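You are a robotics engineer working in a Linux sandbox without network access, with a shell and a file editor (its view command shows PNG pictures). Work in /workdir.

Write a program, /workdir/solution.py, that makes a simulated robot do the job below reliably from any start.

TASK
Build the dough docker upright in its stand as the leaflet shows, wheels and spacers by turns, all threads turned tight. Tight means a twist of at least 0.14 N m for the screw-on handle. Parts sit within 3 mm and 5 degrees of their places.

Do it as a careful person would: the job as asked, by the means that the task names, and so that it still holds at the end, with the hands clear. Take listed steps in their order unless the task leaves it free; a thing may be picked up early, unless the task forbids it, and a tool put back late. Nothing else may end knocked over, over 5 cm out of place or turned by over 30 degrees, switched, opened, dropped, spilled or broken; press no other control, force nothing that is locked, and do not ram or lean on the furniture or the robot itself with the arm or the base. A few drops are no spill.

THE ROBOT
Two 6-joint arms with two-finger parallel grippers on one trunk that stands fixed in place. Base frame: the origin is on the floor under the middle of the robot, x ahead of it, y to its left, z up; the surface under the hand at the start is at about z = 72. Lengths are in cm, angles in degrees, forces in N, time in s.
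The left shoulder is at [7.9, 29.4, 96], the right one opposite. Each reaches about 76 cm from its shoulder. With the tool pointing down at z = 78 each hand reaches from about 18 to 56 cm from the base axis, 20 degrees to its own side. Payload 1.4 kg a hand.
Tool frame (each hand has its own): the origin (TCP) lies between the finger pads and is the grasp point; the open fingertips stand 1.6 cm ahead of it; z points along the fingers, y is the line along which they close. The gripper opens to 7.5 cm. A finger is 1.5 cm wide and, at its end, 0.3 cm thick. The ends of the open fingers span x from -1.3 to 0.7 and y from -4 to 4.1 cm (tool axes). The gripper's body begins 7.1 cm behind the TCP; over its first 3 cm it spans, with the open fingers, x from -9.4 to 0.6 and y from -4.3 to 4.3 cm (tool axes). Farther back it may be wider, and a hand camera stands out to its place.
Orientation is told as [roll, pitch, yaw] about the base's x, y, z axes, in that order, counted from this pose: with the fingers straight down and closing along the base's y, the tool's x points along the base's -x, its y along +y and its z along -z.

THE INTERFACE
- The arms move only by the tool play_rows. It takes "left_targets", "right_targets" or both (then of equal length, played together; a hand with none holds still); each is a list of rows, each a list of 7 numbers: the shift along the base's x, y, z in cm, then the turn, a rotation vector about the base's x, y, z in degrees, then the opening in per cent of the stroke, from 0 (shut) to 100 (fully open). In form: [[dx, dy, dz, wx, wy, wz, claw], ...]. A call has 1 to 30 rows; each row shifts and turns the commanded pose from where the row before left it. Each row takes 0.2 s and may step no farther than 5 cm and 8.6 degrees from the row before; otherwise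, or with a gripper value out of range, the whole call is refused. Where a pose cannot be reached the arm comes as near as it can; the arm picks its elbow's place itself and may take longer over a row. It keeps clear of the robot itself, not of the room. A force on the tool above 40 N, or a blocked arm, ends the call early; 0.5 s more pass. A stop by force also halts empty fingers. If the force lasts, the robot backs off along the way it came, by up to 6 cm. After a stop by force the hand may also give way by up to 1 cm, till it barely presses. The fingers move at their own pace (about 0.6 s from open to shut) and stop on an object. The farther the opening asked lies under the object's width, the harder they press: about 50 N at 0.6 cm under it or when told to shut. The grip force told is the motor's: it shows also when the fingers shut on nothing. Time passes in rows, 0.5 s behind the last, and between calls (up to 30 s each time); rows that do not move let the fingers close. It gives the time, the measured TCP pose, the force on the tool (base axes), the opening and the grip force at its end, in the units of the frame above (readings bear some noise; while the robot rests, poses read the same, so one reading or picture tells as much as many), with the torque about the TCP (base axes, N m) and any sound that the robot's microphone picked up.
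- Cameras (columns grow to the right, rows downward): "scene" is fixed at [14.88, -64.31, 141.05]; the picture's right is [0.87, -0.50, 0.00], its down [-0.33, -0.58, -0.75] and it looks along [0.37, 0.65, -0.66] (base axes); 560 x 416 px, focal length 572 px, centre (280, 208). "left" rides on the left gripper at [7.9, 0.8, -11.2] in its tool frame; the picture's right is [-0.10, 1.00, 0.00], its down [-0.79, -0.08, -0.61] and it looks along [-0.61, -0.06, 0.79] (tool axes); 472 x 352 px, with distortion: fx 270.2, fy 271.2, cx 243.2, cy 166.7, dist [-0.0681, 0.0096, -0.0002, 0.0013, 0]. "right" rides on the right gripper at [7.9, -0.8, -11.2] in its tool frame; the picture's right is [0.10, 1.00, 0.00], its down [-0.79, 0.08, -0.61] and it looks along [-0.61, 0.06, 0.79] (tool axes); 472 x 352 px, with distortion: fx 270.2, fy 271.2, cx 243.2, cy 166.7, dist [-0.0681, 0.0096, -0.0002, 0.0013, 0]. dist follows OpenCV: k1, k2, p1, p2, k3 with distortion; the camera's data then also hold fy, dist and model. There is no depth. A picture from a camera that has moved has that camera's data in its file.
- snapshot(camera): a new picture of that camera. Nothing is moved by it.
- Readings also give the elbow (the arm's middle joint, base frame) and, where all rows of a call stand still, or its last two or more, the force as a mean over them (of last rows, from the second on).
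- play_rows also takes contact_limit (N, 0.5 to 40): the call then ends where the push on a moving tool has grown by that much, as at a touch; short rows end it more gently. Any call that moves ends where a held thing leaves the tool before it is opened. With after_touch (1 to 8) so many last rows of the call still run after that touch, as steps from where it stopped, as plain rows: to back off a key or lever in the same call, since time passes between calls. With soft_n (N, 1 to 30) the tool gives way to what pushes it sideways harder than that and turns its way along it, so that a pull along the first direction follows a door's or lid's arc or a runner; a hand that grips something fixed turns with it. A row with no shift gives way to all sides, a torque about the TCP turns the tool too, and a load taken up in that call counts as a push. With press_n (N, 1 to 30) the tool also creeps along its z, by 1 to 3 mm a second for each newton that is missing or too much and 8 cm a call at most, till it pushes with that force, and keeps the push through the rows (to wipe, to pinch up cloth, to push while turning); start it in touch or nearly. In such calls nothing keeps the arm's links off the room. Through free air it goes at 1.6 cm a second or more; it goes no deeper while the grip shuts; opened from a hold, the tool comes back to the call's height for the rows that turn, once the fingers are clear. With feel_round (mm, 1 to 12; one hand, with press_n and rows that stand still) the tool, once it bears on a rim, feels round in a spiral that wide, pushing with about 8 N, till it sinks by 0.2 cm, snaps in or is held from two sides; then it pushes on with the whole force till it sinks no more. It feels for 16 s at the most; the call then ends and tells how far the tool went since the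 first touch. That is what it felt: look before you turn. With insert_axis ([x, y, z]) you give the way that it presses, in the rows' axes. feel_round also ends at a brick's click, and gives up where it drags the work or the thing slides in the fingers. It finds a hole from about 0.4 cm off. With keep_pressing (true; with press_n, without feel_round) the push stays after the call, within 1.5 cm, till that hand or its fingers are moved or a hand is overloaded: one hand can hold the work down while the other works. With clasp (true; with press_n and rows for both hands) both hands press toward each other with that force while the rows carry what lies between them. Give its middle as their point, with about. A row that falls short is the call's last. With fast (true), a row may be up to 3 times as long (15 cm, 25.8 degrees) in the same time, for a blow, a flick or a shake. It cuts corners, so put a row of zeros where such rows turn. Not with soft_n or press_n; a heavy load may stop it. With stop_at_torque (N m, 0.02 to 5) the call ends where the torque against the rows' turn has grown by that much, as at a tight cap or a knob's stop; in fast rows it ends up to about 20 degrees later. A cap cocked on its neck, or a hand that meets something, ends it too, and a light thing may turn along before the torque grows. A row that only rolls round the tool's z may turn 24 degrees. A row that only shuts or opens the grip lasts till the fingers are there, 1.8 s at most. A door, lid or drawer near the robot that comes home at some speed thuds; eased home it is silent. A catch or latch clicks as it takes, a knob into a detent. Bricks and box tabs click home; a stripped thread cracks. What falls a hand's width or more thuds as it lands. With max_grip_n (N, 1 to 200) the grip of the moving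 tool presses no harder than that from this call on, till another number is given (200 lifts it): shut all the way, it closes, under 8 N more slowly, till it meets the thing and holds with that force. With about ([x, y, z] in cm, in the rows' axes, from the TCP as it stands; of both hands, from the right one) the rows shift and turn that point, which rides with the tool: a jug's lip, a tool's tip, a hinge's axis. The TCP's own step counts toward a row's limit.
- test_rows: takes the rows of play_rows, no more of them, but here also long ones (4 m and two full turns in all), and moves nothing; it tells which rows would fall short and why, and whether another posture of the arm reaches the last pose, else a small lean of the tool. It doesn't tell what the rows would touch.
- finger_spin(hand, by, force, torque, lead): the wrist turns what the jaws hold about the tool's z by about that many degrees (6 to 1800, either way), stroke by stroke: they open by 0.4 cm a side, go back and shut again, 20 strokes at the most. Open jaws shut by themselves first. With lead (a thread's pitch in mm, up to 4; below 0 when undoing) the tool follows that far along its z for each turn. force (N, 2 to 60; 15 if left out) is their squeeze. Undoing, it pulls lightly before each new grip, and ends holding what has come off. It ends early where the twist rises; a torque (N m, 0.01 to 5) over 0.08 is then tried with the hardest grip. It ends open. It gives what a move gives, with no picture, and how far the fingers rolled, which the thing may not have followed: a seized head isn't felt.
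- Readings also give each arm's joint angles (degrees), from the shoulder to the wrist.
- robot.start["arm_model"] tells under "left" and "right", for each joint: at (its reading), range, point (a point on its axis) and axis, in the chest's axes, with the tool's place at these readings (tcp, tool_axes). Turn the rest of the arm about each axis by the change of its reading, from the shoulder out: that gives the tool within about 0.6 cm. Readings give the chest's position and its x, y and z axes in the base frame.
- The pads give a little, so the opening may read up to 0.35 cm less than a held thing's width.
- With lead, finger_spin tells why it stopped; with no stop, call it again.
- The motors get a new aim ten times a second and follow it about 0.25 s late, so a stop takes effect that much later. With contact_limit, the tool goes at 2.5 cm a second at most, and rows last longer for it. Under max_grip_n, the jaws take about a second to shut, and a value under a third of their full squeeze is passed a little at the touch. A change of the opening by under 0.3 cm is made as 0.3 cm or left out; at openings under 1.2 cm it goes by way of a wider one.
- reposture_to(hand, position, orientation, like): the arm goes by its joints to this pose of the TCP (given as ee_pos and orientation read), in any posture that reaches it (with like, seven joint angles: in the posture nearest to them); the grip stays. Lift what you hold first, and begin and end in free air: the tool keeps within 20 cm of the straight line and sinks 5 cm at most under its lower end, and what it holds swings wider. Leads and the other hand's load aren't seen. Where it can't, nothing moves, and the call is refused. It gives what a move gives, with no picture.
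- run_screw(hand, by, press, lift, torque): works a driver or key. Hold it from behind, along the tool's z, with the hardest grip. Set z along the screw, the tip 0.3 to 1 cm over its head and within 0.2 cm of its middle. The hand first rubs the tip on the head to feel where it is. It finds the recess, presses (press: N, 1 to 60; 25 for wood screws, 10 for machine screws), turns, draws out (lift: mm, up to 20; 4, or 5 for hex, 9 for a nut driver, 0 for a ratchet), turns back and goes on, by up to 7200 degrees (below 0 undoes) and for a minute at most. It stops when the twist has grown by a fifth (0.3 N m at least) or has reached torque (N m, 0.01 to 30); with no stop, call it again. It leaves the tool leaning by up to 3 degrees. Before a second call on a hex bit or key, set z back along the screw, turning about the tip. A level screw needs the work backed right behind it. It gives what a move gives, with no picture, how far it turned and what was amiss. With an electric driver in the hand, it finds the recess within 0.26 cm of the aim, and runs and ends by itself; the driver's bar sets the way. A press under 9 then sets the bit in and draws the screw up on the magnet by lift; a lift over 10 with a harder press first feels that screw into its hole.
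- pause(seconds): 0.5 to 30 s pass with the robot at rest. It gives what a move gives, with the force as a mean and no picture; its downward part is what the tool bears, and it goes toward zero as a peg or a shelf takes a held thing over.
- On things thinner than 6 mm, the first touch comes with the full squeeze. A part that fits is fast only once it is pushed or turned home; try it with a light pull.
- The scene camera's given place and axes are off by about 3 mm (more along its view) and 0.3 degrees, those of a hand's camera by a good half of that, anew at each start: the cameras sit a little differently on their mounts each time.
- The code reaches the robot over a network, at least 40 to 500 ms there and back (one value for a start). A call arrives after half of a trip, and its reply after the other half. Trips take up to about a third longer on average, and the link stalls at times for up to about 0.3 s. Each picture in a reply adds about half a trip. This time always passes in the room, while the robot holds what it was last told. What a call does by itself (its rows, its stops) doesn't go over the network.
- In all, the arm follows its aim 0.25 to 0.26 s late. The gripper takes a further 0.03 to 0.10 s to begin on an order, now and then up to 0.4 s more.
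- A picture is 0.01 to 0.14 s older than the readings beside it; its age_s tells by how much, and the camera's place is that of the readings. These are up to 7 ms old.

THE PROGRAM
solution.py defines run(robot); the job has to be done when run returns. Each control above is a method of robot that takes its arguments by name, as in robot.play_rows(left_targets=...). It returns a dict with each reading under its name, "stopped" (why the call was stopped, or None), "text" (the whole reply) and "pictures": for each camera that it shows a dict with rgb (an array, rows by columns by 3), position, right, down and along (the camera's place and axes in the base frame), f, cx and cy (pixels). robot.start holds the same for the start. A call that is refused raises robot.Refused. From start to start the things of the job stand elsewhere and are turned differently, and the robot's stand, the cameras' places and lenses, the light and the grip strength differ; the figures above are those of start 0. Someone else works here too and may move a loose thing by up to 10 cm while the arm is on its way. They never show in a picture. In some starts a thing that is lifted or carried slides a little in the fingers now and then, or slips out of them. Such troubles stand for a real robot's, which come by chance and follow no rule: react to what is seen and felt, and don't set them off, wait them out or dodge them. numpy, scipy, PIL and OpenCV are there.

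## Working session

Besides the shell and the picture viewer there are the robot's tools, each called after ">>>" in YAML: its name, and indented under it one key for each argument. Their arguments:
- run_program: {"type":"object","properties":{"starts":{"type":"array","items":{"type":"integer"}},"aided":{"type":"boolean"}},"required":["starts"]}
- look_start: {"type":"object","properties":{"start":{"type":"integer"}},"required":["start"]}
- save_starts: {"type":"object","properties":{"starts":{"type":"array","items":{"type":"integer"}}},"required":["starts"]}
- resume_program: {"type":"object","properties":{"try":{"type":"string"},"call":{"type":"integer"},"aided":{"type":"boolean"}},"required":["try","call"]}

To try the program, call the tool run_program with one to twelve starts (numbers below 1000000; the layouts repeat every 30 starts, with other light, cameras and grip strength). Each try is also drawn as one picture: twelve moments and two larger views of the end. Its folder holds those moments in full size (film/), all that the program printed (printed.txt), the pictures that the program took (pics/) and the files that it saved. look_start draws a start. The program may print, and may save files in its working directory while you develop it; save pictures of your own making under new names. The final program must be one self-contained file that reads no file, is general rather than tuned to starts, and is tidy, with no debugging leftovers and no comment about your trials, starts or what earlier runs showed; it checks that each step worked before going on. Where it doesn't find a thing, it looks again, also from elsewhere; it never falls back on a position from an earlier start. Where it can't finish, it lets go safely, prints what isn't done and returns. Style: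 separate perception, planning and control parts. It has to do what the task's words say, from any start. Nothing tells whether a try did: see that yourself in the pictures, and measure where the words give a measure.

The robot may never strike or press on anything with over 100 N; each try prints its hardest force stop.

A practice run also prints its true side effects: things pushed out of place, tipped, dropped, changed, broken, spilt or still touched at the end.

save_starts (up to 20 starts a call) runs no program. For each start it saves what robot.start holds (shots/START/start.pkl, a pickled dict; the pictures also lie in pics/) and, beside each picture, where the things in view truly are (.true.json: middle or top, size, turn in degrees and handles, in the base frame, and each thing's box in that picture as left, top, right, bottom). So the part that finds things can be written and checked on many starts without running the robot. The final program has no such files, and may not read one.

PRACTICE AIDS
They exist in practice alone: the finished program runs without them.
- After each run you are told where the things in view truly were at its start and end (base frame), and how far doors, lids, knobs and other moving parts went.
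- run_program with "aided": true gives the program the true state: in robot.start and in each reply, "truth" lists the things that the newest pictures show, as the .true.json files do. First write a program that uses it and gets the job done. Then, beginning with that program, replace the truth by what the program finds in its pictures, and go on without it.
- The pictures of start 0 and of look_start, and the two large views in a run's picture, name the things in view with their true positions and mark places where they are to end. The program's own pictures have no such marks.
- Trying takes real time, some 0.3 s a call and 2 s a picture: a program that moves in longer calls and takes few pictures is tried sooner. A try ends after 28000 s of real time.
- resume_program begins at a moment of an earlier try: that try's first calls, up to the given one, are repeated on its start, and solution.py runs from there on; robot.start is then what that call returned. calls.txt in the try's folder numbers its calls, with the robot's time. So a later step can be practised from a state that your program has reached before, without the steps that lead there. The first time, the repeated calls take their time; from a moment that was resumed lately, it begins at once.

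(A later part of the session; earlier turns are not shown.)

```bash
cd /workdir && cat src/a_geometry.py src/b_kinematics.py src/d_edges.py src/e_models.py
```

```text
import collections
import contextlib
import copy
import functools
import itertools

import cv2
import numpy as np
from scipy import ndimage
from scipy.spatial import ConvexHull
from scipy.spatial.transform import Rotation

# ======================================================================================
# Geometry. Lengths are in cm, angles in degrees, poses are 4 x 4 matrices.
# ======================================================================================

UP = np.array([0.0, 0.0, 1.0])
FINGERS_DOWN = np.diag([-1.0, 1.0, -1.0])


def unit(v):
    v = np.asarray(v, float)
    return v / (np.linalg.norm(v, axis=-1, keepdims=True) + 1e-12)


def rotation(vector):
    return cv2.Rodrigues(np.radians(np.asarray(vector, float)))[0]


def rotation_vector(matrix):
    return Rotation.from_matrix(matrix[:3, :3]).as_rotvec(degrees=True)


def pose(position=(0, 0, 0), axes=None):
    result = np.eye(4)
    result[:3, 3] = position
    if axes is not None:
        result[:3, :3] = axes
    return result


def turn(x=0.0, y=0.0, z=0.0):
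    return pose(axes=rotation([x, y, z]))


def shift(x=0.0, y=0.0, z=0.0):
    return pose([x, y, z])


def nudge(six):
    """A shift (first three numbers) and a turn (last three) as one pose."""
    return pose(six[:3], rotation(six[3:6]))


def nudge_of(p):
    return np.append(p[:3, 3], rotation_vector(p))


def step_between(a, b):
    """The shift and turn, in base axes, from one pose to another."""
    return np.append(b[:3, 3] - a[:3, 3], rotation_vector(b[:3, :3] @ a[:3, :3].T))


def inverse(p):
    return pose(-p[:3, :3].T @ p[:3, 3], p[:3, :3].T)


def carry(p, points):
    return np.asarray(points, float) @ p[:3, :3].T + p[:3, 3]


def skew(v):
    return np.array([[0, -v[2], v[1]], [v[2], 0, -v[0]], [-v[1], v[0], 0]])


def adjoint(p):
    """The matrix that restates a small nudge in p's own axes in the axes that p is given in."""
    axes = p[:3, :3]
    return np.block([[axes, np.radians(skew(p[:3, 3]) @ axes)], [np.zeros((3, 3)), axes]])


def square_up(matrix):
    u, _, v = np.linalg.svd(np.asarray(matrix, float))
    return u @ v


def angle_between(a, b):
    return np.degrees(np.arccos(np.clip(unit(a) @ unit(b), -1, 1)))


def swing(a, b):
    """The shortest rotation that takes direction a to direction b."""
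    return rotation(unit(np.cross(a, b)) * angle_between(a, b))


def spins(axis, angles):
    """Rotations about one axis by an array of angles."""
    k, a = skew(axis), np.radians(angles)[..., None, None]
    return np.eye(3) + np.sin(a) * k + (1 - np.cos(a)) * (k @ k)


def angle_about(axis, a, b):
    """The turn about axis that takes the directions a toward the directions b."""
    return np.degrees(np.arctan2(np.cross(a, b) @ axis, (a * b).sum(-1) - (a @ axis) * (b @ axis)))


def heading(v):
    return np.degrees(np.arctan2(v[1], v[0]))


def wrap(angle, period=360.0):
    return (angle + period / 2) % period - period / 2


class Solid:
    """A convex body, given by its corners. One without a material hides things, but shows no edges."""

    def __init__(self, corners, material='plain', creases=True):
        self.corners = np.asarray(corners, float)
        self.material, self.creases = material, creases
        self.hull = ConvexHull(self.corners)
        self.planes = np.unique(self.hull.equations.round(5), axis=0)
        self.middle = self.corners.mean(0)
        self.radius = np.linalg.norm(self.corners - self.middle, axis=1).max()

    def moved(self, p):
        return Solid(carry(p, self.corners), self.material, self.creases)

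    def edges(self):
        """Each edge with the normals of its two faces."""
        hull = self.hull
        for i, neighbours in enumerate(hull.neighbors):
            for k, j in enumerate(neighbours):
                if i < j and hull.equations[i, :3] @ hull.equations[j, :3] < 0.99999:
                    a, b = self.corners[np.delete(hull.simplices[i], k)]
                    yield a, b, hull.equations[i, :3], hull.equations[j, :3]

    def hides(self, points, eye, margin=0.0):
        """Which points have this body, grown by margin, between them and the eye."""
        start = points @ self.planes[:, :3].T + self.planes[:, 3] - margin
        rate = (self.planes[:, :3] @ eye + self.planes[:, 3] - margin) - start
        rate = np.where(np.abs(rate) < 1e-9, 1e-9, rate)
        crossing = -start / rate
        enter = np.where(rate < 0, crossing, 0).max(axis=1)
        leave = np.where(rate > 0, crossing, 1).min(axis=1)
        return enter < leave

    def skin(self, spacing):
        """Points spread over the surface, about spacing apart."""
        points = []
        for triangle in self.corners[self.hull.simplices]:
            n = int(np.ceil(2 * np.ptp(triangle, axis=0).max() / spacing))
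            points += [np.array([i, j, n - i - j]) @ triangle / n for i in range(n + 1) for j in range(n + 1 - i)]
        points = np.vstack([self.corners, points])
        first = np.unique(np.round(points / spacing), axis=0, return_index=True)[1]
        return points[np.union1d(first, np.arange(len(self.corners)))]


class Block:
    """An obstacle: a box of given half sizes, grown by a radius round its z (a cylinder if they are 0)."""

    def __init__(self, place, half, radius=0.0):
        self.place, self.half, self.radius = place, np.asarray(half, float), radius

    def moved(self, p):
        return Block(p @ self.place, self.half, self.radius)

    def distance(self, points):
        """The distance of points from the block; below 0 inside."""
        x, y, z = np.moveaxis(np.abs((points - self.place[:3, 3]) @ self.place[:3, :3]) - self.half, -1, 0)
        side = np.hypot(np.maximum(x, 0), np.maximum(y, 0)) + np.minimum(np.maximum(x, y), 0) - self.radius
        return np.hypot(np.maximum(side, 0), np.maximum(z, 0)) + np.minimum(np.maximum(side, z), 0)


def box(length, width, bottom, top):
    return Block(shift(z=(bottom + top) / 2), [length / 2, width / 2, (top - bottom) / 2])


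def drum(radius, bottom, top):
    return Block(shift(z=(bottom + top) / 2), [0, 0, (top - bottom) / 2], radius)


def rod(a, b, radius):
    return Block(pose((a + b) / 2, swing(UP, b - a)), [0, 0, (np.linalg.norm(b - a) + radius) / 2], radius)


def circle(radius, sides=32):
    a = np.arange(sides) * 2 * np.pi / sides
    return np.stack([np.cos(a), np.sin(a)], 1) * radius * 2 / (1 + np.cos(np.pi / sides))


def rectangle(length, width, corner=0.0):
    signs = np.array([[1, 1], [-1, 1], [-1, -1], [1, -1]])
    if not corner:
        return signs * [length / 2, width / 2]
    a = np.radians(np.arange(4)[:, None] * 90 + np.arange(5) * 22.5)
    centres = signs * [length / 2 - corner, width / 2 - corner]
    return (centres[:, None] + corner * np.stack([np.cos(a), np.sin(a)], 2)).reshape(-1, 2)


def lift(outline, z):
    return np.column_stack([outline, np.full(len(outline), z)])


def stack(layers, material='plain', creases=True):
    """The convex body spanned by outlines at given heights."""
    return Solid(np.vstack([lift(outline, z) for outline, z in layers]), material, creases)


def prism(outline, bottom, top, material='plain', creases=True):
    return stack([(outline, bottom), (outline, top)], material, creases)


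# ======================================================================================
# The robot's build: joints and gripper.
# ======================================================================================

HANDS = ('left', 'right')
JOINTS = [0, 1, 3, 4, 5, 6]
STROKE = 7.5


def other(hand):
    return HANDS[hand == 'left']


def side_of(hand):
    return 1 if hand == 'left' else -1


class Kinematics:
    """One arm: a turn about the vertical, three parallel pitch joints, a wrist yaw and a roll."""

    def __init__(self, model, chest):
        self.at, self.range = (np.array(model[key], float)[JOINTS] for key in ('at', 'range'))
        self.points = np.array(model['point'], float)[JOINTS] + chest
        self.axes = unit(np.array(model['axis'], float)[JOINTS])
        self.tool = pose(np.add(model['tcp'], chest), square_up(np.transpose(model['tool_axes'])))
        self.wrist = self.points[4] + self.axes[4] * (self.axes[4] @ (self.points[5] - self.points[4]))

    def links(self, joints):
        """How each of the six links is moved from the model's posture, for arrays of joint angles."""
        turns = np.asarray(joints, float) - self.at
        moves, total = [], np.eye(4)
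        for k in range(6):
            step = np.zeros(turns.shape[:-1] + (4, 4))
            step[..., :3, :3] = spins(self.axes[k], turns[..., k])
            step[..., :3, 3] = self.points[k] - step[..., :3, :3] @ self.points[k]
            step[..., 3, 3] = 1
            total = total @ step
            moves.append(total)
        return moves

    def forward(self, joints):
        return self.links(joints)[5] @ self.tool

    def screws(self, joints):
        """The nudge of the tool, in base axes about the base's origin, for one degree of each joint."""
        links = self.links(joints)
        axes = np.array([link[:3, :3] @ axis for link, axis in zip(links, self.axes)])
        points = np.array([carry(link, point) for link, point in zip(links, self.points)])
        return np.vstack([np.radians(np.cross(points, axes)).T, axes.T])

    def skeleton(self, joints):
        """The places of shoulder, elbow, wrist pitch joint, wrist centre and wrist yaw motor."""
        links = self.links(joints)
        marks = zip((1, 2, 3, 3, 3), (*self.points[1:4], self.wrist, self.points[4]))
        return np.stack([links[k][..., :3, :3] @ point + links[k][..., :3, 3] for k, point in marks], axis=-2)

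    def solve(self, tools):
        """The joint angles for tool poses; NaN where the arm is too short or too long."""
        moves = np.asarray(tools) @ inverse(self.tool)
        upright, pitch, _, _, yaw, roll = self.axes
        base, shoulder, elbow, hinge = self.points[:4]

        def turned(rotations, vectors):
            return (rotations @ vectors[..., None])[..., 0]

        wrist = moves[..., :3, :3] @ self.wrist + moves[..., :3, 3] - base
        outward = np.cross(pitch, UP)
        first = wrap(angle_about(upright, outward, wrist) + self.at[0]) - self.at[0]
        undo = spins(upright, -first)
        rest = undo @ moves[..., :3, :3]
        pointing = rest @ roll
        sense = np.sign(np.cross(yaw, pitch) @ roll)
        fifth = sense * (np.degrees(np.arccos(np.clip(pointing @ pitch, -1, 1))) - angle_between(roll, pitch))
        total = angle_about(pitch, spins(yaw, fifth) @ roll, pointing)
        rolled = np.swapaxes(spins(pitch, total) @ spins(yaw, fifth), -1, -2) @ rest
        sixth = angle_about(roll, yaw, rolled @ yaw)
        target = turned(undo, wrist) + base - spins(pitch, total) @ (self.wrist - hinge) - shoulder
        upper, fore = elbow - shoulder, hinge - elbow
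        cosine = ((target ** 2).sum(-1) - upper @ upper - fore @ fore) / (2 * np.sqrt(upper @ upper * (fore @ fore)))
        bend = np.degrees(np.arccos(np.where(np.abs(cosine) <= 1, cosine, np.nan)))
        third = bend - angle_about(pitch, upper, fore)
        second = angle_about(pitch, upper + spins(pitch, third) @ fore, target)
        return wrap(self.at + np.stack([first, second, third, total - second - third, fifth, sixth], axis=-1))

    def slack(self, joints, reserve=1.0):
        """How many degrees lie between each posture and the nearest joint limit, less a reserve near singular postures."""
        room = np.minimum(joints - self.range[:, 0], self.range[:, 1] - joints) - reserve * np.array([0, 0, 12, 0, 8, 0])
        return np.nan_to_num(room.min(-1), nan=-99.0)


# ======================================================================================
# Perception, part 1: fitting known shapes to the edges in pictures.
# ======================================================================================

# The direction in RGB in which each material differs from what usually lies behind it.
TINTS = {'plain': (0, 0, 0), 'red': (1, -0.5, -0.5), 'blue': (-0.7, -0.1, 0.8),
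         'wood': (0.8, 0.1, -0.7), 'yellow': (0, 1, -1), 'white': (1, 1, 1), 'dark': (-1, -1, -1), 'slate': (-1, -0.1, 0.5)}


class Shape:
    """Convex solids, and the rims of holes in their faces, as sampled edge points."""

    def __init__(self, solids, holes=(), spacing=0.15, above=-np.inf):
        self.solids = list(solids)
        lines = []
        for index, solid in enumerate(self.solids):
            for a, b, first, second in solid.edges() if solid.material else ():
                crease = solid.creases and first @ second < 0.6
                lines.append((a, b, first, second, crease, index, solid.material))
        for outline, face in holes:
            rim = carry(face, lift(outline, 0))
            for a, b in zip(rim, np.roll(rim, -1, axis=0)):
                lines.append((a, b, face[:3, 2], face[:3, 2], True, -1, 'plain'))
        samples = []
        for a, b, first, second, crease, index, material in lines:
            length = np.linalg.norm(b - a)
            count = max(1, round(length / spacing))
            rest = [*unit(b - a), *first, *second, *unit(TINTS[material]), crease, index, length / count]
            samples += [[*(a + (b - a) * (k + 0.5) / count), *rest] for k in range(count)]
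        samples = np.array([sample for sample in samples if sample[2] > above])
        self.points, self.tangents, self.first, self.second, self.tints = np.split(samples[:, :15], 5, axis=1)
        self.crease, self.owner, self.length = samples[:, 15] > 0, samples[:, 16], samples[:, 17]

    def untinted(self):
        shape = copy.copy(self)
        shape.tints = 0 * self.tints
        return shape

    def visible(self, eye):
        """The indices of the edge points seen from eye, and which of them are on the outline."""
        sight = eye - self.points
        a, b = (self.first * sight).sum(1), (self.second * sight).sum(1)
        outline = (a > 0) != (b > 0)
        steep = np.minimum(a, b) > 0.06 * np.linalg.norm(sight, axis=1)
        index = np.flatnonzero(outline | (steep & self.crease))
        starts = self.points[index] + 0.03 * unit(sight[index])
        seen = np.ones(len(index), bool)
        for k, solid in enumerate(self.solids):
            seen &= (self.owner[index] == k) | ~solid.hides(starts, eye, -0.005)
        return index[seen], outline[index[seen]]


class Picture:
    """One camera picture. Points are given in the camera's axes: right, down, along."""

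    PAD = 80

    def __init__(self, data):
        self.rgb = np.asarray(data['rgb'], np.float32)
        self.size = np.array(self.rgb.shape[1::-1])
        self.focal = np.array([data['f'], data.get('fy', data['f'])], float)
        self.centre = np.array([data['cx'], data['cy']], float) - 0.5
        self.distortion = np.array(data.get('dist', np.zeros(5)), float)
        self.pose = pose(data['position'], square_up(np.transpose([data['right'], data['down'], data['along']])))
< truncated lines 368-425 >
... 0.8)
            self.fields[key] = np.pad(quality - 0.5 * cv2.blur(quality, (15, 15)), self.PAD)
        return self.fields[key]


def edge_quality(right, down, level, normals, tints):
    """How much colour slopes look like an edge with this outward normal, and their size across it."""
    across = right * normals[..., :1] + down * normals[..., 1:]
    ones = np.ones(3, np.float32)
    power = (across * across) @ ones
    size = np.sqrt(power) + 1e-6
    aligned = power / ((right * right + down * down) @ ones + 1e-6)
    contrast = power / (power + (0.04 * level) ** 2)
    polarity = 1 - 0.7 * np.clip(4 * ((across * tints) @ ones) / size, 0, 1)
    return contrast * aligned ** 2 * polarity, size


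class Outline:
    """The edges of a shape as they appear in a picture from a given place (shape to camera)."""

    def __init__(self, picture, shape, place, blockers=(), most=400):
        index, outer = shape.visible(inverse(place)[:3, 3])
        seen = picture.shows(carry(place, shape.points[index]), blockers)
        self.share = shape.length[index[seen]].sum() / (shape.length[index].sum() + 1e-9)
        step = max(1, int(np.ceil(seen.sum() / most)))
        index, outer = index[seen][::step], outer[seen][::step]
        self.picture, self.points, self.owner = picture, shape.points[index], shape.owner[index]
        self.pixels = picture.project(carry(place, self.points))
        along = picture.project(carry(place, self.points + 0.01 * shape.tangents[index])) - self.pixels
        outward = shape.first[index] + shape.second[index]
        outward = picture.project(carry(place, self.points + 0.01 * outward)) - self.pixels
        normals = unit(along[:, ::-1] * [1, -1])
        self.normals = normals * np.where((normals * outward).sum(1, keepdims=True) < 0, -1, 1)
        self.tints = shape.tints[index] * outer[:, None]
        self.weights = np.minimum(np.linalg.norm(along, axis=1) * 100 * shape.length[index] * step, 3.0)
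        self.length = float(self.weights.sum())

    def find_edges(self, reach):
        """Along each normal: the offsets of the edges in the picture, and their quality."""
        offsets = np.arange(-np.ceil(reach) - 0.5, np.ceil(reach) + 0.75, 0.5)
        pixels = self.pixels[:, None] + offsets[:, None] * self.normals[:, None]
        right, down, level = (Picture.read(image, pixels) for image in (*self.picture.slopes, self.picture.level))
        quality, size = edge_quality(right, down, level, self.normals[:, None], self.tints[:, None])
        before, here, after = size[:, :-2], size[:, 1:-1], size[:, 2:]
        peak = (here >= before) & (here > after)
        fine = 0.25 * (after - before) / np.maximum(2 * here - before - after, 1e-6)
        strongest = ndimage.maximum_filter1d(here, 13, axis=1)
        return offsets[1:-1] + np.clip(fine, -0.25, 0.25), quality[:, 1:-1] * peak * np.sqrt(here / strongest)

    def support(self):
        """The share of the outline that lies on edges of the picture."""
        if not self.length:
            return 0.0
        offsets, quality = self.find_edges(3)
        met = (np.minimum(1.6 * quality, 1) * np.exp(-0.5 * (offsets / 0.9) ** 2)).max(axis=1)
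        return float(met @ self.weights / self.length)

    def slide(self, reach):
        """The mean edge quality under the outline for each shift of up to reach pixels."""
        total = np.zeros((2 * reach + 1,) * 2, np.float32)
        corners = np.round(self.pixels).astype(int) + Picture.PAD - reach
        sectors = np.round(np.arctan2(self.normals[:, 1], self.normals[:, 0]) * 8 / np.pi).astype(int) % 16
        for (x, y), sector, tint, weight in zip(corners, sectors, self.tints, self.weights):
            total += weight * self.picture.field(sector, tuple(tint))[y:y + len(total), x:x + len(total)]
        return total / (self.length + 1e-9)


class Match:
    """A shape laid on its edges in a picture, from an expected place and that place's covariance.

    nudge: how the shape lies off the expected place. covariance: what doubt is left about that.
    support: the share of its outline that the picture bears out. surprise: how unlikely the nudge was.
    """

    SHORTEST = 25

    def __init__(self, picture, shape, place, covariance, blockers=()):
        self.picture, self.shape, self.place, self.blockers = picture, shape, place, blockers
        self.prior, self.stiffness = covariance, np.linalg.inv(covariance)
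        self.nudge, self.covariance, self.support, self.surprise = np.zeros(6), covariance, 0.0, 0.0
        self.outline = self.outline_at(self.nudge)
        best = -1.0
        for start in self.starts() if self.outline.length >= self.SHORTEST else ():
            six, left, outline = self.refine(start)
            support, surprise = outline.support(), six @ self.stiffness @ six
            if outline.length >= self.SHORTEST and support - 0.004 * surprise > best:
                best = support - 0.004 * surprise
                self.nudge, self.covariance, self.outline = six, left, outline
                self.support, self.surprise = support, surprise

    @property
    def score(self):
        return self.support - 0.004 * self.surprise

    def outline_at(self, six, most=400):
        return Outline(self.picture, self.shape, self.place @ nudge(six), self.blockers, most)

    def starts(self):
        """The likeliest nudges from a coarse search over shifts and the two main changes of outline."""
        flow = self.picture.flow(self.place, self.outline.points)
        slope = flow.mean(0)
        scatter = slope @ self.prior @ slope.T
        gain = self.prior @ slope.T @ np.linalg.inv(scatter)
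        reach = min(Picture.PAD, int(3.5 * np.sqrt(np.linalg.eigvalsh(scatter)[-1])) + 1)
        root = (np.eye(6) - gain @ slope) @ np.linalg.cholesky(self.prior)
        across = np.einsum('ni,nij->nj', self.outline.normals, flow) @ root
        _, sizes, ways = np.linalg.svd(across / np.sqrt(len(across)), full_matrices=False)
        counts = np.minimum(sizes[:2] * 1.1, [4, 2]).astype(int)
        if reach <= 4 and not counts.any():
            return [np.zeros(6)]
        shifts = np.stack(np.meshgrid(*[np.arange(-reach, reach + 1)] * 2), axis=-1)
        unlikely = ((shifts @ np.linalg.inv(scatter + np.eye(2))) * shifts).sum(-1)
        found = []
        for steps in itertools.product(*(np.arange(-n, n + 1) * 2.5 / (n + 0.5) for n in counts)):
            six = root @ (steps @ ways[:2])
            outline = self.outline_at(six, 120)
            scores = outline.slide(reach) * min(1.0, 1.5 * outline.share / self.outline.share)
            scores -= 0.004 * (unlikely + np.square(steps).sum())
            for at in map(tuple, np.argwhere(scores >= np.maximum(ndimage.maximum_filter(scores, 7), 0.7 * scores.max()))):
                found.append((scores[at], six + gain @ shifts[at]))
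        found.sort(key=lambda entry: -entry[0])
        return [six for score, six in found[:3] if score >= 0.7 * found[0][0]]

    def refine(self, six):
        normal = self.stiffness
        for width in (2.5, 1.8, 1.2, 0.8, 0.6, 0.6):
            outline = self.outline_at(six)
            if outline.length < self.SHORTEST:
                break
            targets, quality = outline.find_edges(2.5 * width + 1)
            slope = np.einsum('ni,nij->nj', outline.normals, self.picture.flow(self.place @ nudge(six), outline.points))
            weights, step = outline.weights / (4 * width ** 2), np.zeros(6)
            for _ in range(6):
                share = quality * np.exp(-0.5 * ((targets - (slope @ step)[:, None]) / width) ** 2)
                share /= share.sum(1, keepdims=True) + 0.15
                normal = (slope.T * (weights * share.sum(1))) @ slope + self.stiffness
                step = np.linalg.solve(normal, slope.T @ (weights * (share * targets).sum(1)) - self.stiffness @ six)
            six = nudge_of(nudge(six) @ nudge(step))
        return six, np.linalg.inv(normal), self.outline_at(six)


# ======================================================================================
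# Perception, part 2: what the things and the grippers look like.
# ======================================================================================

TABLE = 72.0
BOARD_HEIGHT = 1.0
SOCKET_TOP, SOCKET_FLOOR = 5.2, 1.2
SOCKET_DEPTH = SOCKET_TOP - SOCKET_FLOOR
SOCKET, GRIP = 2.5, 2.4
SEAT, SHOULDER, TIP = 7.4, 20.5, 21.75
HANDLE_LENGTH = 7.4
FERRULE = 1.45
MOUTH = shift(x=HANDLE_LENGTH / 2) @ turn(y=-90)
WHEEL_HEIGHT, SPACER_HEIGHT = 1.8, 1.0
PEG_ON_BOARD = np.array([5.0, 6.2])


class Model:
    """A kind of thing: its shape for the eyes, its blocks for the planner, and the width by which it is held.

    shape_astray: its shape away from the boards, where what lies behind a white thing may be brighter still.
    gaps: how far from its sides the open fingers may pass, the best first.
    rest: the height of its origin over the ground. slide: how far it may slide down in the fingers and still be held.
    """

    def __init__(self, kind, shape, blocks=(), height=0.0, width=0.0, gaps=(0.9, 0.5)):
        self.kind, self.shape, self.blocks = kind, shape, list(blocks)
        self.height, self.width, self.gaps = height, width, gaps
        self.rest, self.slide = (0.0, 2.5) if kind == 'spindle' else (height / 2, 0.0)
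        self.shape_astray = shape.untinted() if kind == 'wheel' else shape
        self.skin = shape.points[np.unique(np.round(shape.points / 0.8), axis=0, return_index=True)[1]]


def stand_model():
    solids = [prism(rectangle(16, 12), 0, SOCKET_FLOOR, 'blue'), prism(rectangle(4.3, 4.3), SOCKET_FLOOR, SOCKET_TOP)]
    shape = Shape(solids, [(rectangle(SOCKET, SOCKET), shift(z=SOCKET_TOP))], spacing=0.25)
    return Model('stand', shape, [box(16, 12, 0, SOCKET_FLOOR), box(4.3, 4.3, 0, SOCKET_TOP)])


def board_model():
    shape = Shape([prism(rectangle(32, 27), 0, BOARD_HEIGHT, 'slate', creases=False)], spacing=0.4)
    return Model('board', shape, [box(32, 27, -2, BOARD_HEIGHT)])


def bore(half):
    return [(circle(0.54), turn(x=flip) @ shift(z=half)) for flip in (0, 180)]


def wheel_model():
    half = WHEEL_HEIGHT / 2
    spike = stack([(circle(0.27, 8), 1.47), (circle(0.16, 8), 2.73)], 'white', creases=False)
    spikes = [spike.moved(turn(z=18 * k) @ shift(z=-0.505 * (-1) ** k) @ turn(y=90)) for k in range(20)]
    shape = Shape([prism(circle(1.52), -half, half, 'white'), *spikes], bore(half), spacing=0.2)
    return Model('wheel', shape, [drum(2.75, -half, half)], WHEEL_HEIGHT, 5.4)


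def spacer_model():
    half = SPACER_HEIGHT / 2
    shape = Shape([prism(circle(1.2), -half, half, 'red')], bore(half))
    return Model('spacer', shape, [drum(1.2, -half, half)], SPACER_HEIGHT, 2.4)


def stack_top(count):
    return SEAT + sum(ring.height for ring in RINGS[:count])


def wooden_grip(bottom, top):
    end, side = rectangle(GRIP - 0.3, GRIP - 0.3, 0.1), rectangle(GRIP, GRIP, 0.25)
    return stack([(end, bottom), (side, bottom + 0.15), (side, top - 0.15), (end, top)], 'wood', creases=False)


def spindle_model(count):
    """The spindle with so many rings on it."""
    top = stack_top(count)
    thread = stack([(circle(0.375), SHOULDER - 0.1), (circle(0.375), TIP - 0.07), (circle(0.29), TIP + 0.07)], 'plain', creases=False)
    solids = [wooden_grip(0, SEAT - 0.4), prism(circle(1.15), SEAT - 0.4, SEAT), thread]
    solids += [prism(circle(0.5), top, SHOULDER)] if top < SHOULDER - 0.3 else []
    for k, ring in enumerate(RINGS[:count]):
        radius, material = (1.2, 'red') if ring is SPACER else (1.52, None)
        solids.append(prism(circle(radius), stack_top(k), stack_top(k + 1), material))
    blocks = [box(GRIP, GRIP, 0, SEAT), drum(0.8, SEAT, TIP)] + [drum(2.75, SEAT, top)] * (count > 0)
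    return Model('spindle', Shape(solids), blocks, TIP, 1.0, [2.0])


def handle_model():
    """The handle as it lies, with x toward its mouth."""
    solids = [wooden_grip(FERRULE, HANDLE_LENGTH), prism(circle(1.12), 0, FERRULE)]
    shape = Shape([solid.moved(MOUTH) for solid in solids], [(circle(0.43), MOUTH @ turn(x=180))])
    return Model('handle', shape, [box(HANDLE_LENGTH, GRIP, -GRIP / 2, GRIP / 2)], GRIP, GRIP)


def holder_model():
    return Model('holder', Shape([prism(rectangle(3.6, 3.6), 0, 2.5, 'dark')], spacing=0.3), [box(3.8, 3.8, 0, 2.6)])


def peg_model():
    return Model('peg', Shape([prism(circle(0.3, 8), 0, 1)]), [drum(0.6, 0, 1.3)])


STAND, BOARD, WHEEL, SPACER = stand_model(), board_model(), wheel_model(), spacer_model()
RINGS = [WHEEL, SPACER] * 4 + [WHEEL]
SPINDLE, HANDLE, HOLDER, PEG = spindle_model(0), handle_model(), holder_model(), peg_model()


def loft(*layers):
    """The convex body spanned by rectangles, each given as z, least and most x, least and most y."""
    return Solid([[x, y, z] for z, x0, x1, y0, y1 in layers for x in (x0, x1) for y in (y0, y1)], creases=False)


class Gripper:
    """The gripper of one hand at one opening, in tool axes. CORNER is the lowest point of tilted fingers.

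    margins: how far the robot keeps each point of body_skin from its own body.
    """

    FINGER = [loft((1.6, -0.57, 0.54, 0.03, 0.29), (0.4, -1.67, 0.54, 0.03, 0.5), (-1.0, -2.6, 0.54, 0.03, 0.76)),
              loft((-1.0, -2.6, 0.54, 0, 0.76), (-3.2, -4.3, 0.65, 0, 1.5), (-5.4, -4.3, 0.65, 0, 2.5)),
              loft((-3.2, -4.3, -4, 0, 1.5), (-5.2, -9.4, -4, 0, 2.4), (-7.2, -9.4, 0.65, 0, 2.5), (-5.4, -4, 0.65, 0, 2.5))]
    CORNER = np.array([0.54, 0.0, 1.6])

    def __init__(self, hand, opening):
        y = 0.8 if hand == 'left' else -0.8
        sides = [pose([0, side * opening / 2, 0], np.diag([1, side, 1])) for side in (1, -1)]
        self.fingers = [solid.moved(side) for solid in self.FINGER for side in sides]
        self.body = [loft((-5.7, -9.4, 0.6, -4, 4), (-7.1, -9.4, 0.6, -4.6, 4.6), (-10.1, -9.4, 0.6, -4.6, 4.6)),
                     prism(circle(3.0, 12) + [-4.4, 0], -19, -10),
                     loft((-11.3, -2, 8, y - 0.7, y + 0.7), (-14, -2, 8, y - 0.7, y + 0.7)),
                     loft((-10.6, 7, 10.6, y - 1.3, y + 1.3), (-14.2, 7, 10.6, y - 1.3, y + 1.3))]
        self.finger_skin = np.vstack([solid.skin(0.7 if k < 2 else 1.8) for k, solid in enumerate(self.fingers)])
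        skins = [solid.skin(1.6) for solid in self.body]
        self.body_skin, self.margins = np.vstack(skins), np.repeat([2.0, 1.0, 1.0, 0.0], [len(skin) for skin in skins])
        self.blocks = [box(5, opening + 2, -4, 1.6).moved(shift(x=-1.8)),
                       box(10, max(opening + 5, 9.2), -10.1, -4).moved(shift(x=-4.4)),
                       drum(3.2, -19, -10).moved(shift(x=-4.4)), box(12, 2.6, -14.2, -10.6).moved(shift(4.6, y))]


@functools.lru_cache(maxsize=None)
def gripper(hand, quarters):
    return Gripper(hand, quarters / 4)


def gripper_at(hand, opening):
    return gripper(hand, round(4 * opening))


OPEN_FINGERTIPS = Shape(gripper_at('left', STROKE).fingers[:2], spacing=0.12, above=-0.9)
```

```bash
cd /workdir && sed -n 55,130p src/d_edges.py; cat src/f_belief.py src/g_eyes.py
```

```text
class Picture:
    """One camera picture. Points are given in the camera's axes: right, down, along."""

    PAD = 80

    def __init__(self, data):
        self.rgb = np.asarray(data['rgb'], np.float32)
        self.size = np.array(self.rgb.shape[1::-1])
        self.focal = np.array([data['f'], data.get('fy', data['f'])], float)
        self.centre = np.array([data['cx'], data['cy']], float) - 0.5
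        self.distortion = np.array(data.get('dist', np.zeros(5)), float)
        self.pose = pose(data['position'], square_up(np.transpose([data['right'], data['down'], data['along']])))
        smooth = cv2.GaussianBlur(self.rgb, (0, 0), 0.6)
        self.slopes = [cv2.Scharr(smooth, cv2.CV_32F, *d) / 32 for d in ((1, 0), (0, 1))]
        self.level = cv2.GaussianBlur(self.rgb.mean(2), (0, 0), 3) + 40
        self.fields = {}

    def project(self, points):
        x, y = np.moveaxis(points[..., :2] / np.maximum(points[..., 2:], 0.5), -1, 0)
        k1, k2, p1, p2, k3 = self.distortion
        r2 = np.minimum(x * x + y * y, 2.0)
        gain = 1 + r2 * (k1 + r2 * (k2 + r2 * k3))
        bent = [x * gain + 2 * p1 * x * y + p2 * (r2 + 2 * x * x), y * gain + p1 * (r2 + 2 * y * y) + 2 * p2 * x * y]
        return np.stack(bent, axis=-1) * self.focal + self.centre

    def flow(self, place, points):
        """How the pixels of a shape's points move for each of the six ways to nudge the shape."""
        moved = np.array([carry(place @ nudge(1e-3 * way), points) for way in np.eye(6)])
        return np.moveaxis(self.project(moved) - self.project(carry(place, points)), 0, -1) / 1e-3

    def ray(self, pixel):
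        ray = np.append((pixel - self.centre) / self.focal, 1.0)
        for _ in range(6):
            ray[:2] += (pixel - self.project(ray)) / self.focal
        return unit(ray)

    def shows(self, points, blockers=(), border=2.0):
        """Which points are in the picture and not behind a blocker (solids, their place, a margin)."""
        pixels = self.project(points)
        seen = (points[:, 2] > 2) & np.all((pixels > border) & (pixels < self.size - 1 - border), axis=1)
        for solids, place, margin in blockers:
            back = inverse(place)
            local, eye = carry(back, points), back[:3, 3]
            rays = unit(local - eye)
            for solid in solids:
                toward = solid.middle - eye
                near = seen & (toward @ toward - (rays @ toward) ** 2 < (solid.radius + 2 * margin) ** 2)
                if near.any():
                    seen[near] = ~solid.hides(local[near], eye, margin)
        return seen

    @staticmethod
    def read(image, pixels):
        grid = np.asarray(pixels, np.float32)
        return cv2.remap(image, grid[..., 0], grid[..., 1], cv2.INTER_CUBIC, borderMode=cv2.BORDER_REPLICATE)

    def tinted(self, material):
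        """How much each pixel has of a material's tint."""
        return np.log(self.rgb + 15) @ np.float32(unit(TINTS[material]))

    def rough(self):
        """How much edges of different directions crowd round each pixel."""
        return np.sqrt(np.abs(cv2.cornerMinEigenVal(np.log(self.rgb.mean(2) + 15), 7))) * 10

    def field(self, sector, tint):
        """The edge quality everywhere for one of 16 normals, a little widened, less its local mean."""
        key = (sector if any(tint) else sector % 8, tint)
        if key not in self.fields:
            normal = np.float32([np.cos(sector * np.pi / 8), np.sin(sector * np.pi / 8)])
            quality = cv2.GaussianBlur(edge_quality(*self.slopes, self.level, normal, np.float32(tint))[0], (0, 0), 0.8)
            self.fields[key] = np.pad(quality - 0.5 * cv2.blur(quality, (15, 15)), self.PAD)
        return self.fields[key]


def edge_quality(right, down, level, normals, tints):
    """How much colour slopes look like an edge with this outward normal, and their size across it."""


# ======================================================================================
# Perception, part 3: one estimate of where the arms truly are and where the things lie.
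# ======================================================================================

class Belief:
    """A Kalman filter over the errors of the arms' joints and the poses of cameras and things.

    Each unknown has six numbers. A pose is held relative to its parent: the base (None), a
    hand or another thing. A hand's pose follows from its joint readings, a lasting offset
    for each joint, and the joints' play, which is forgotten as they move.
    """

    OFFSET = np.array([1.5, 2.5, 2.5, 3.0, 3.0, 3.0])
    PLAY = np.array([0.2, 0.25, 0.25, 0.3, 0.25, 0.25])
    PLAY_TRAVEL = 6.0
    DRIFT = 0.008

    def __init__(self, kinematics, joints):
        self.kinematics, self.joints = kinematics, dict(joints)
        self.values, self.slots, self.parents, self.models = {}, {}, {}, {}
        self.covariance = np.zeros((0, 0))
        for hand in HANDS:
            self.put(hand + ' offset', np.zeros(6), self.OFFSET)
            self.put(hand + ' play', np.zeros(6), self.PLAY)

    def put(self, name, value, spread, parent=None, model=None):
        """Enter an unknown, or enter it anew, forgetting all that was known of it."""
        if name not in self.slots:
            self.slots[name] = slice(len(self.covariance), len(self.covariance) + 6)
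            self.covariance = np.pad(self.covariance, (0, 6))
        self.values[name], self.parents[name] = value, parent
        if model:
            self.models[name] = model
        self.loosen(name, spread, keep=np.zeros(6))

    def saved(self):
        return [part.copy() for part in (self.values, self.slots, self.parents, self.models, self.covariance)]

    def restore(self, saved):
        self.values, self.slots, self.parents, self.models, self.covariance = (part.copy() for part in saved)

    def forget(self, name):
        self.models.pop(name, None)

    def loosen(self, name, spread, keep=None):
        """Add doubt: six standard deviations or a covariance."""
        slot = self.slots[name]
        if keep is not None:
            self.covariance[slot] *= keep[:, None]
            self.covariance[:, slot] *= keep
        self.covariance[slot, slot] += spread if np.ndim(spread) == 2 else np.diag(np.square(spread))

    def shake(self, name, spread):
        """Add doubt that is given in the axes of the hand that holds a thing. The spindle hardly spins between the pads."""
        change = adjoint(inverse(self.values[name]))
        change[5] *= 0.15 if self.models[name] is SPINDLE else 1
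        self.loosen(name, change @ np.diag(np.square(spread)) @ change.T)

    def displace(self, name, move):
        """Take a thing to lie elsewhere, by a move in its own axes."""
        slot, change = self.slots[name], adjoint(inverse(move))
        self.values[name] = self.values[name] @ move
        self.covariance[slot] = change @ self.covariance[slot]
        self.covariance[:, slot] = self.covariance[:, slot] @ change.T

    def spot(self, name, point=(0, 0, 0)):
        return carry(self.place(name), point)

    def moved(self, hand, joints, travel=0.0):
        travel = np.maximum(np.abs(joints - self.joints[hand]), travel)
        keep = np.exp(-travel / self.PLAY_TRAVEL)
        self.loosen(hand + ' offset', self.DRIFT * np.sqrt(travel))
        self.values[hand + ' play'] = self.values[hand + ' play'] * keep
        self.loosen(hand + ' play', self.PLAY * np.sqrt(1 - keep ** 2), keep)
        self.joints[hand] = joints

    def joint_error(self, hand):
        return self.values[hand + ' offset'] + self.values[hand + ' play']

    def true_joints(self, hand):
        return self.joints[hand] + self.joint_error(hand)

    def place(self, name):
        """The pose of a hand, camera or thing in the base frame."""
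        if name is None:
            return np.eye(4)
        if name in HANDS:
            return self.kinematics[name].forward(self.true_joints(name))
        return self.place(self.parents[name]) @ self.values[name]

    def slopes(self, name):
        """How that pose is nudged, in base axes, by each of the unknowns."""
        if name is None or name in HANDS:
            slopes = np.zeros((6, len(self.covariance)))
            for part in (' offset', ' play') if name else ():
                slopes[:, self.slots[name + part]] = self.kinematics[name].screws(self.true_joints(name))
            return slopes
        slopes = self.slopes(self.parents[name])
        slopes[:, self.slots[name]] += adjoint(self.place(name))
        return slopes

    def relative(self, name, frame):
        """The pose of one thing in the axes of another, and its slopes in the first one's own axes."""
        place = self.place(name)
        return inverse(self.place(frame)) @ place, adjoint(inverse(place)) @ (self.slopes(name) - self.slopes(frame))

    def doubt(self, name, frame, at=np.eye(4)):
        """The standard deviations of the frame at, which rides on a thing, as seen from another."""
        slopes = adjoint(inverse(at)) @ self.relative(name, frame)[1]
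        return np.sqrt(np.diag(slopes @ self.covariance @ slopes.T))

    def attach(self, name, parent, frame=None, value=None):
        """Give a thing a new parent where it is now, or where value in the axes of frame is."""
        if value is not None:
            self.put(name, value, np.zeros(6), frame)
        self.values[name], slopes = self.relative(name, parent)
        change = np.eye(len(self.covariance))
        change[self.slots[name]] = slopes
        self.covariance = change @ self.covariance @ change.T
        self.parents[name] = parent

    def correct(self, slopes, prior, six, left):
        """Take in that what has these slopes and the covariance prior lies at six, with covariance left."""
        gain = self.covariance @ slopes.T @ np.linalg.inv(prior)
        self.covariance = self.covariance - gain @ (prior - left) @ gain.T
        self.covariance = (self.covariance + self.covariance.T) / 2
        step = gain @ six
        for name, slot in self.slots.items():
            value = self.values[name]
            self.values[name] = value + step[slot] if value.ndim == 1 else value @ nudge(step[slot])

    def assume(self, name, frame, value, spread):
        """Take in that a thing lies at value in the axes of frame, within spread (its own axes)."""
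        place, slopes = self.relative(name, frame)
        prior = slopes @ self.covariance @ slopes.T + 1e-8 * np.eye(6)
        gain = prior @ np.linalg.inv(prior + np.diag(np.square(spread)))
        self.correct(slopes, prior, gain @ nudge_of(inverse(place) @ value), prior - gain @ prior)


# ======================================================================================
# Perception, part 4: keeping track of things.
# ======================================================================================

Sighting = collections.namedtuple('Sighting', 'seen gone moved')


class Eyes:
    """Takes pictures and lays the things that the belief knows on them."""

    ENOUGH, GOOD, SHORTEST = 0.5, 0.75, 40
    UNREST = {'stand': [0.6, 0.6, 0, 0, 0, 3], 'spindle': [0.05, 0.05, 0.05, 1.5, 1.5, 0], 'wheel': [0.8, 0.8, 0.3, 6, 6, 5],
              'spacer': [0.8, 0.8, 0.3, 8, 8, 0], 'handle': [0.8, 0.8, 0.3, 6, 6, 8], 'board': [0.6, 0.6, 0, 0, 0, 2]}

    def __init__(self, rig):
        self.rig, self.belief = rig, rig.belief
        for camera, data in rig.robot.start['pictures'].items():
            place = Picture(data).pose
            if camera in HANDS:
                mount = inverse(self.belief.place(camera)) @ place
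                self.belief.put(camera + ' camera', mount, [0.15, 0.15, 0.25, 0.2, 0.2, 0.2], camera)
            else:
                self.belief.put(camera + ' camera', place, [0.3, 0.3, 0.8, 0.35, 0.35, 0.35])

    def snap(self, camera):
        picture = Picture(self.rig.robot.snapshot(camera=camera)['pictures'][camera])
        picture.camera = camera + ' camera'
        return picture

    def blockers(self, picture, name=None):
        """What may stand between the camera and a thing."""
        belief, blockers = self.belief, []
        back = inverse(belief.place(picture.camera))
        for hand in HANDS:
            model = gripper_at(hand, self.rig.openings[hand])
            own = picture.camera == hand + ' camera'
            margin = 0.12 if own or belief.parents.get(name) == hand else 0.5
            blockers.append((model.fingers + model.body[:1 if own else 4], back @ belief.place(hand), margin))
        for thing, model in belief.models.items():
            if thing != name and model is not BOARD:
                blockers.append((model.shape.solids, back @ belief.place(thing), 0.04))
        return blockers

    def clear_pixels(self, picture):
        """1 where no gripper is in the way, else 0."""
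        clear = np.ones(picture.rgb.shape[:2], np.float32)
        for solids, place, _ in self.blockers(picture)[:2]:
            for corners in (carry(place, solid.corners) for solid in solids):
                if corners[:, 2].min() > 1:
                    cv2.fillConvexPoly(clear, cv2.convexHull(np.int32(picture.project(corners))), 0)
        return cv2.erode(clear, np.ones((5, 5)))

    @staticmethod
    def flaws(outline, place, spin):
        """The covariance by which a thing may seem to lie off its place, as neither shapes nor pictures are exact."""
        middle, size = (outline.points.mean(0), np.linalg.norm(outline.pixels.std(0))) if outline.length else (np.zeros(3), 0)
        sight = carry(place, middle)
        axes = place[:3, :3].T @ swing(UP, sight)
        spread = np.linalg.norm(sight) * np.array([0.001, 0.001, max(0.003, 0.15 / (size + 1))])
        flaws = np.diag(np.square([0, 0, 0, 0.2, 0.2, 0.2]))
        flaws[:3, :3] = axes @ np.diag(np.square(spread)) @ axes.T
        return adjoint(shift(*middle)) @ flaws @ adjoint(shift(*middle)).T + np.diag(np.square([0, 0, 0, 0, 0, spin]))

    def is_on_board(self, name):
        belief = self.belief
        spots = [carry(inverse(belief.place(board)), belief.spot(name)) for board, model in belief.models.items() if model is BOARD]
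        return belief.parents[name] is None and any(np.all(np.abs(spot[:2]) < BOARD.blocks[0].half[:2] - 1) for spot in spots)

    def match(self, picture, name):
        belief = self.belief
        place, slopes = belief.relative(name, picture.camera)
        if name in HANDS:
            shape, blockers = OPEN_FINGERTIPS, ()
        else:
            model, blockers = belief.models[name], self.blockers(picture, name)
            shape = model.shape if self.is_on_board(name) else model.shape_astray
        flaws = self.flaws(Outline(picture, shape, place, blockers), place, 8 * (name == 'spindle'))
        match = Match(picture, shape, place, slopes @ belief.covariance @ slopes.T + flaws, blockers)
        match.slopes = slopes
        return match

    def unsettle(self, name):
        """Allow that a thing has been pushed, or has slid in the fingers."""
        if self.belief.parents[name] in HANDS:
            self.belief.shake(name, [0.5, 0.15, 0.5, 3, 8, 3])
        else:
            self.belief.loosen(name, self.UNREST[self.belief.models[name].kind])

    def rematch(self, picture, name, match):
        """Where a thing fits poorly, see whether it has moved. The held spindle may have slid far down."""
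        belief = self.belief
        before = after = belief.saved()
        bar, shortest = max(match.score, self.ENOUGH) + 0.08, 0.7 * match.outline.length
        for slide in np.arange(0, 5.5, 1.3) if name == 'spindle' and belief.parents[name] in HANDS else [0]:
            belief.displace(name, shift(z=-slide))
            self.unsettle(name)
            trial = self.match(picture, name)
            if trial.score > bar and trial.outline.length > shortest:
                match, bar, after = trial, trial.score, belief.saved()
            belief.restore(before)
        belief.restore(after)
        return match

    def sight(self, picture, name, settled=False):
        """Refine the belief by one thing in one picture, if it is seen there."""
        belief = self.belief
        match = first = self.match(picture, name)
        if match.outline.length < (Match.SHORTEST if name in HANDS else self.SHORTEST):
            return Sighting(False, False, False)
        if match.score < self.GOOD and name not in HANDS and not settled:
            match = self.rematch(picture, name, match)
        seen = match.support >= self.ENOUGH and match.surprise < 30
        if seen:
            belief.correct(match.slopes, match.prior, match.nudge, match.covariance)
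        in_view = match.outline.share > (0.3 if belief.models.get(name) is BOARD else 0.75)
        return Sighting(seen, in_view and match.support < 0.42, match is not first)

    def look(self, camera, *names):
        """Take a picture and sight these things in it. Tells which were seen."""
        picture = self.snap(camera)
        return {name for name in names if self.sight(picture, name).seen}

    def look_twice(self, cameras, *names):
        """The same from two sides. If the second picture shows that a thing has moved, the first is read anew with that in mind."""
        belief, (first, second) = self.belief, map(self.snap, cameras)
        before = belief.saved()
        seen = {name for name in names if self.sight(first, name).seen}
        sightings = {name: self.sight(second, name) for name in names}
        moved = [name for name in seen if sightings[name].moved]
        if moved:
            belief.restore(before)
            for name in moved:
                self.unsettle(name)
            for picture, name in itertools.product((first, second), names):
                self.sight(picture, name, settled=picture is second and name in seen)
        return seen | {name for name in names if sightings[name].seen}
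```

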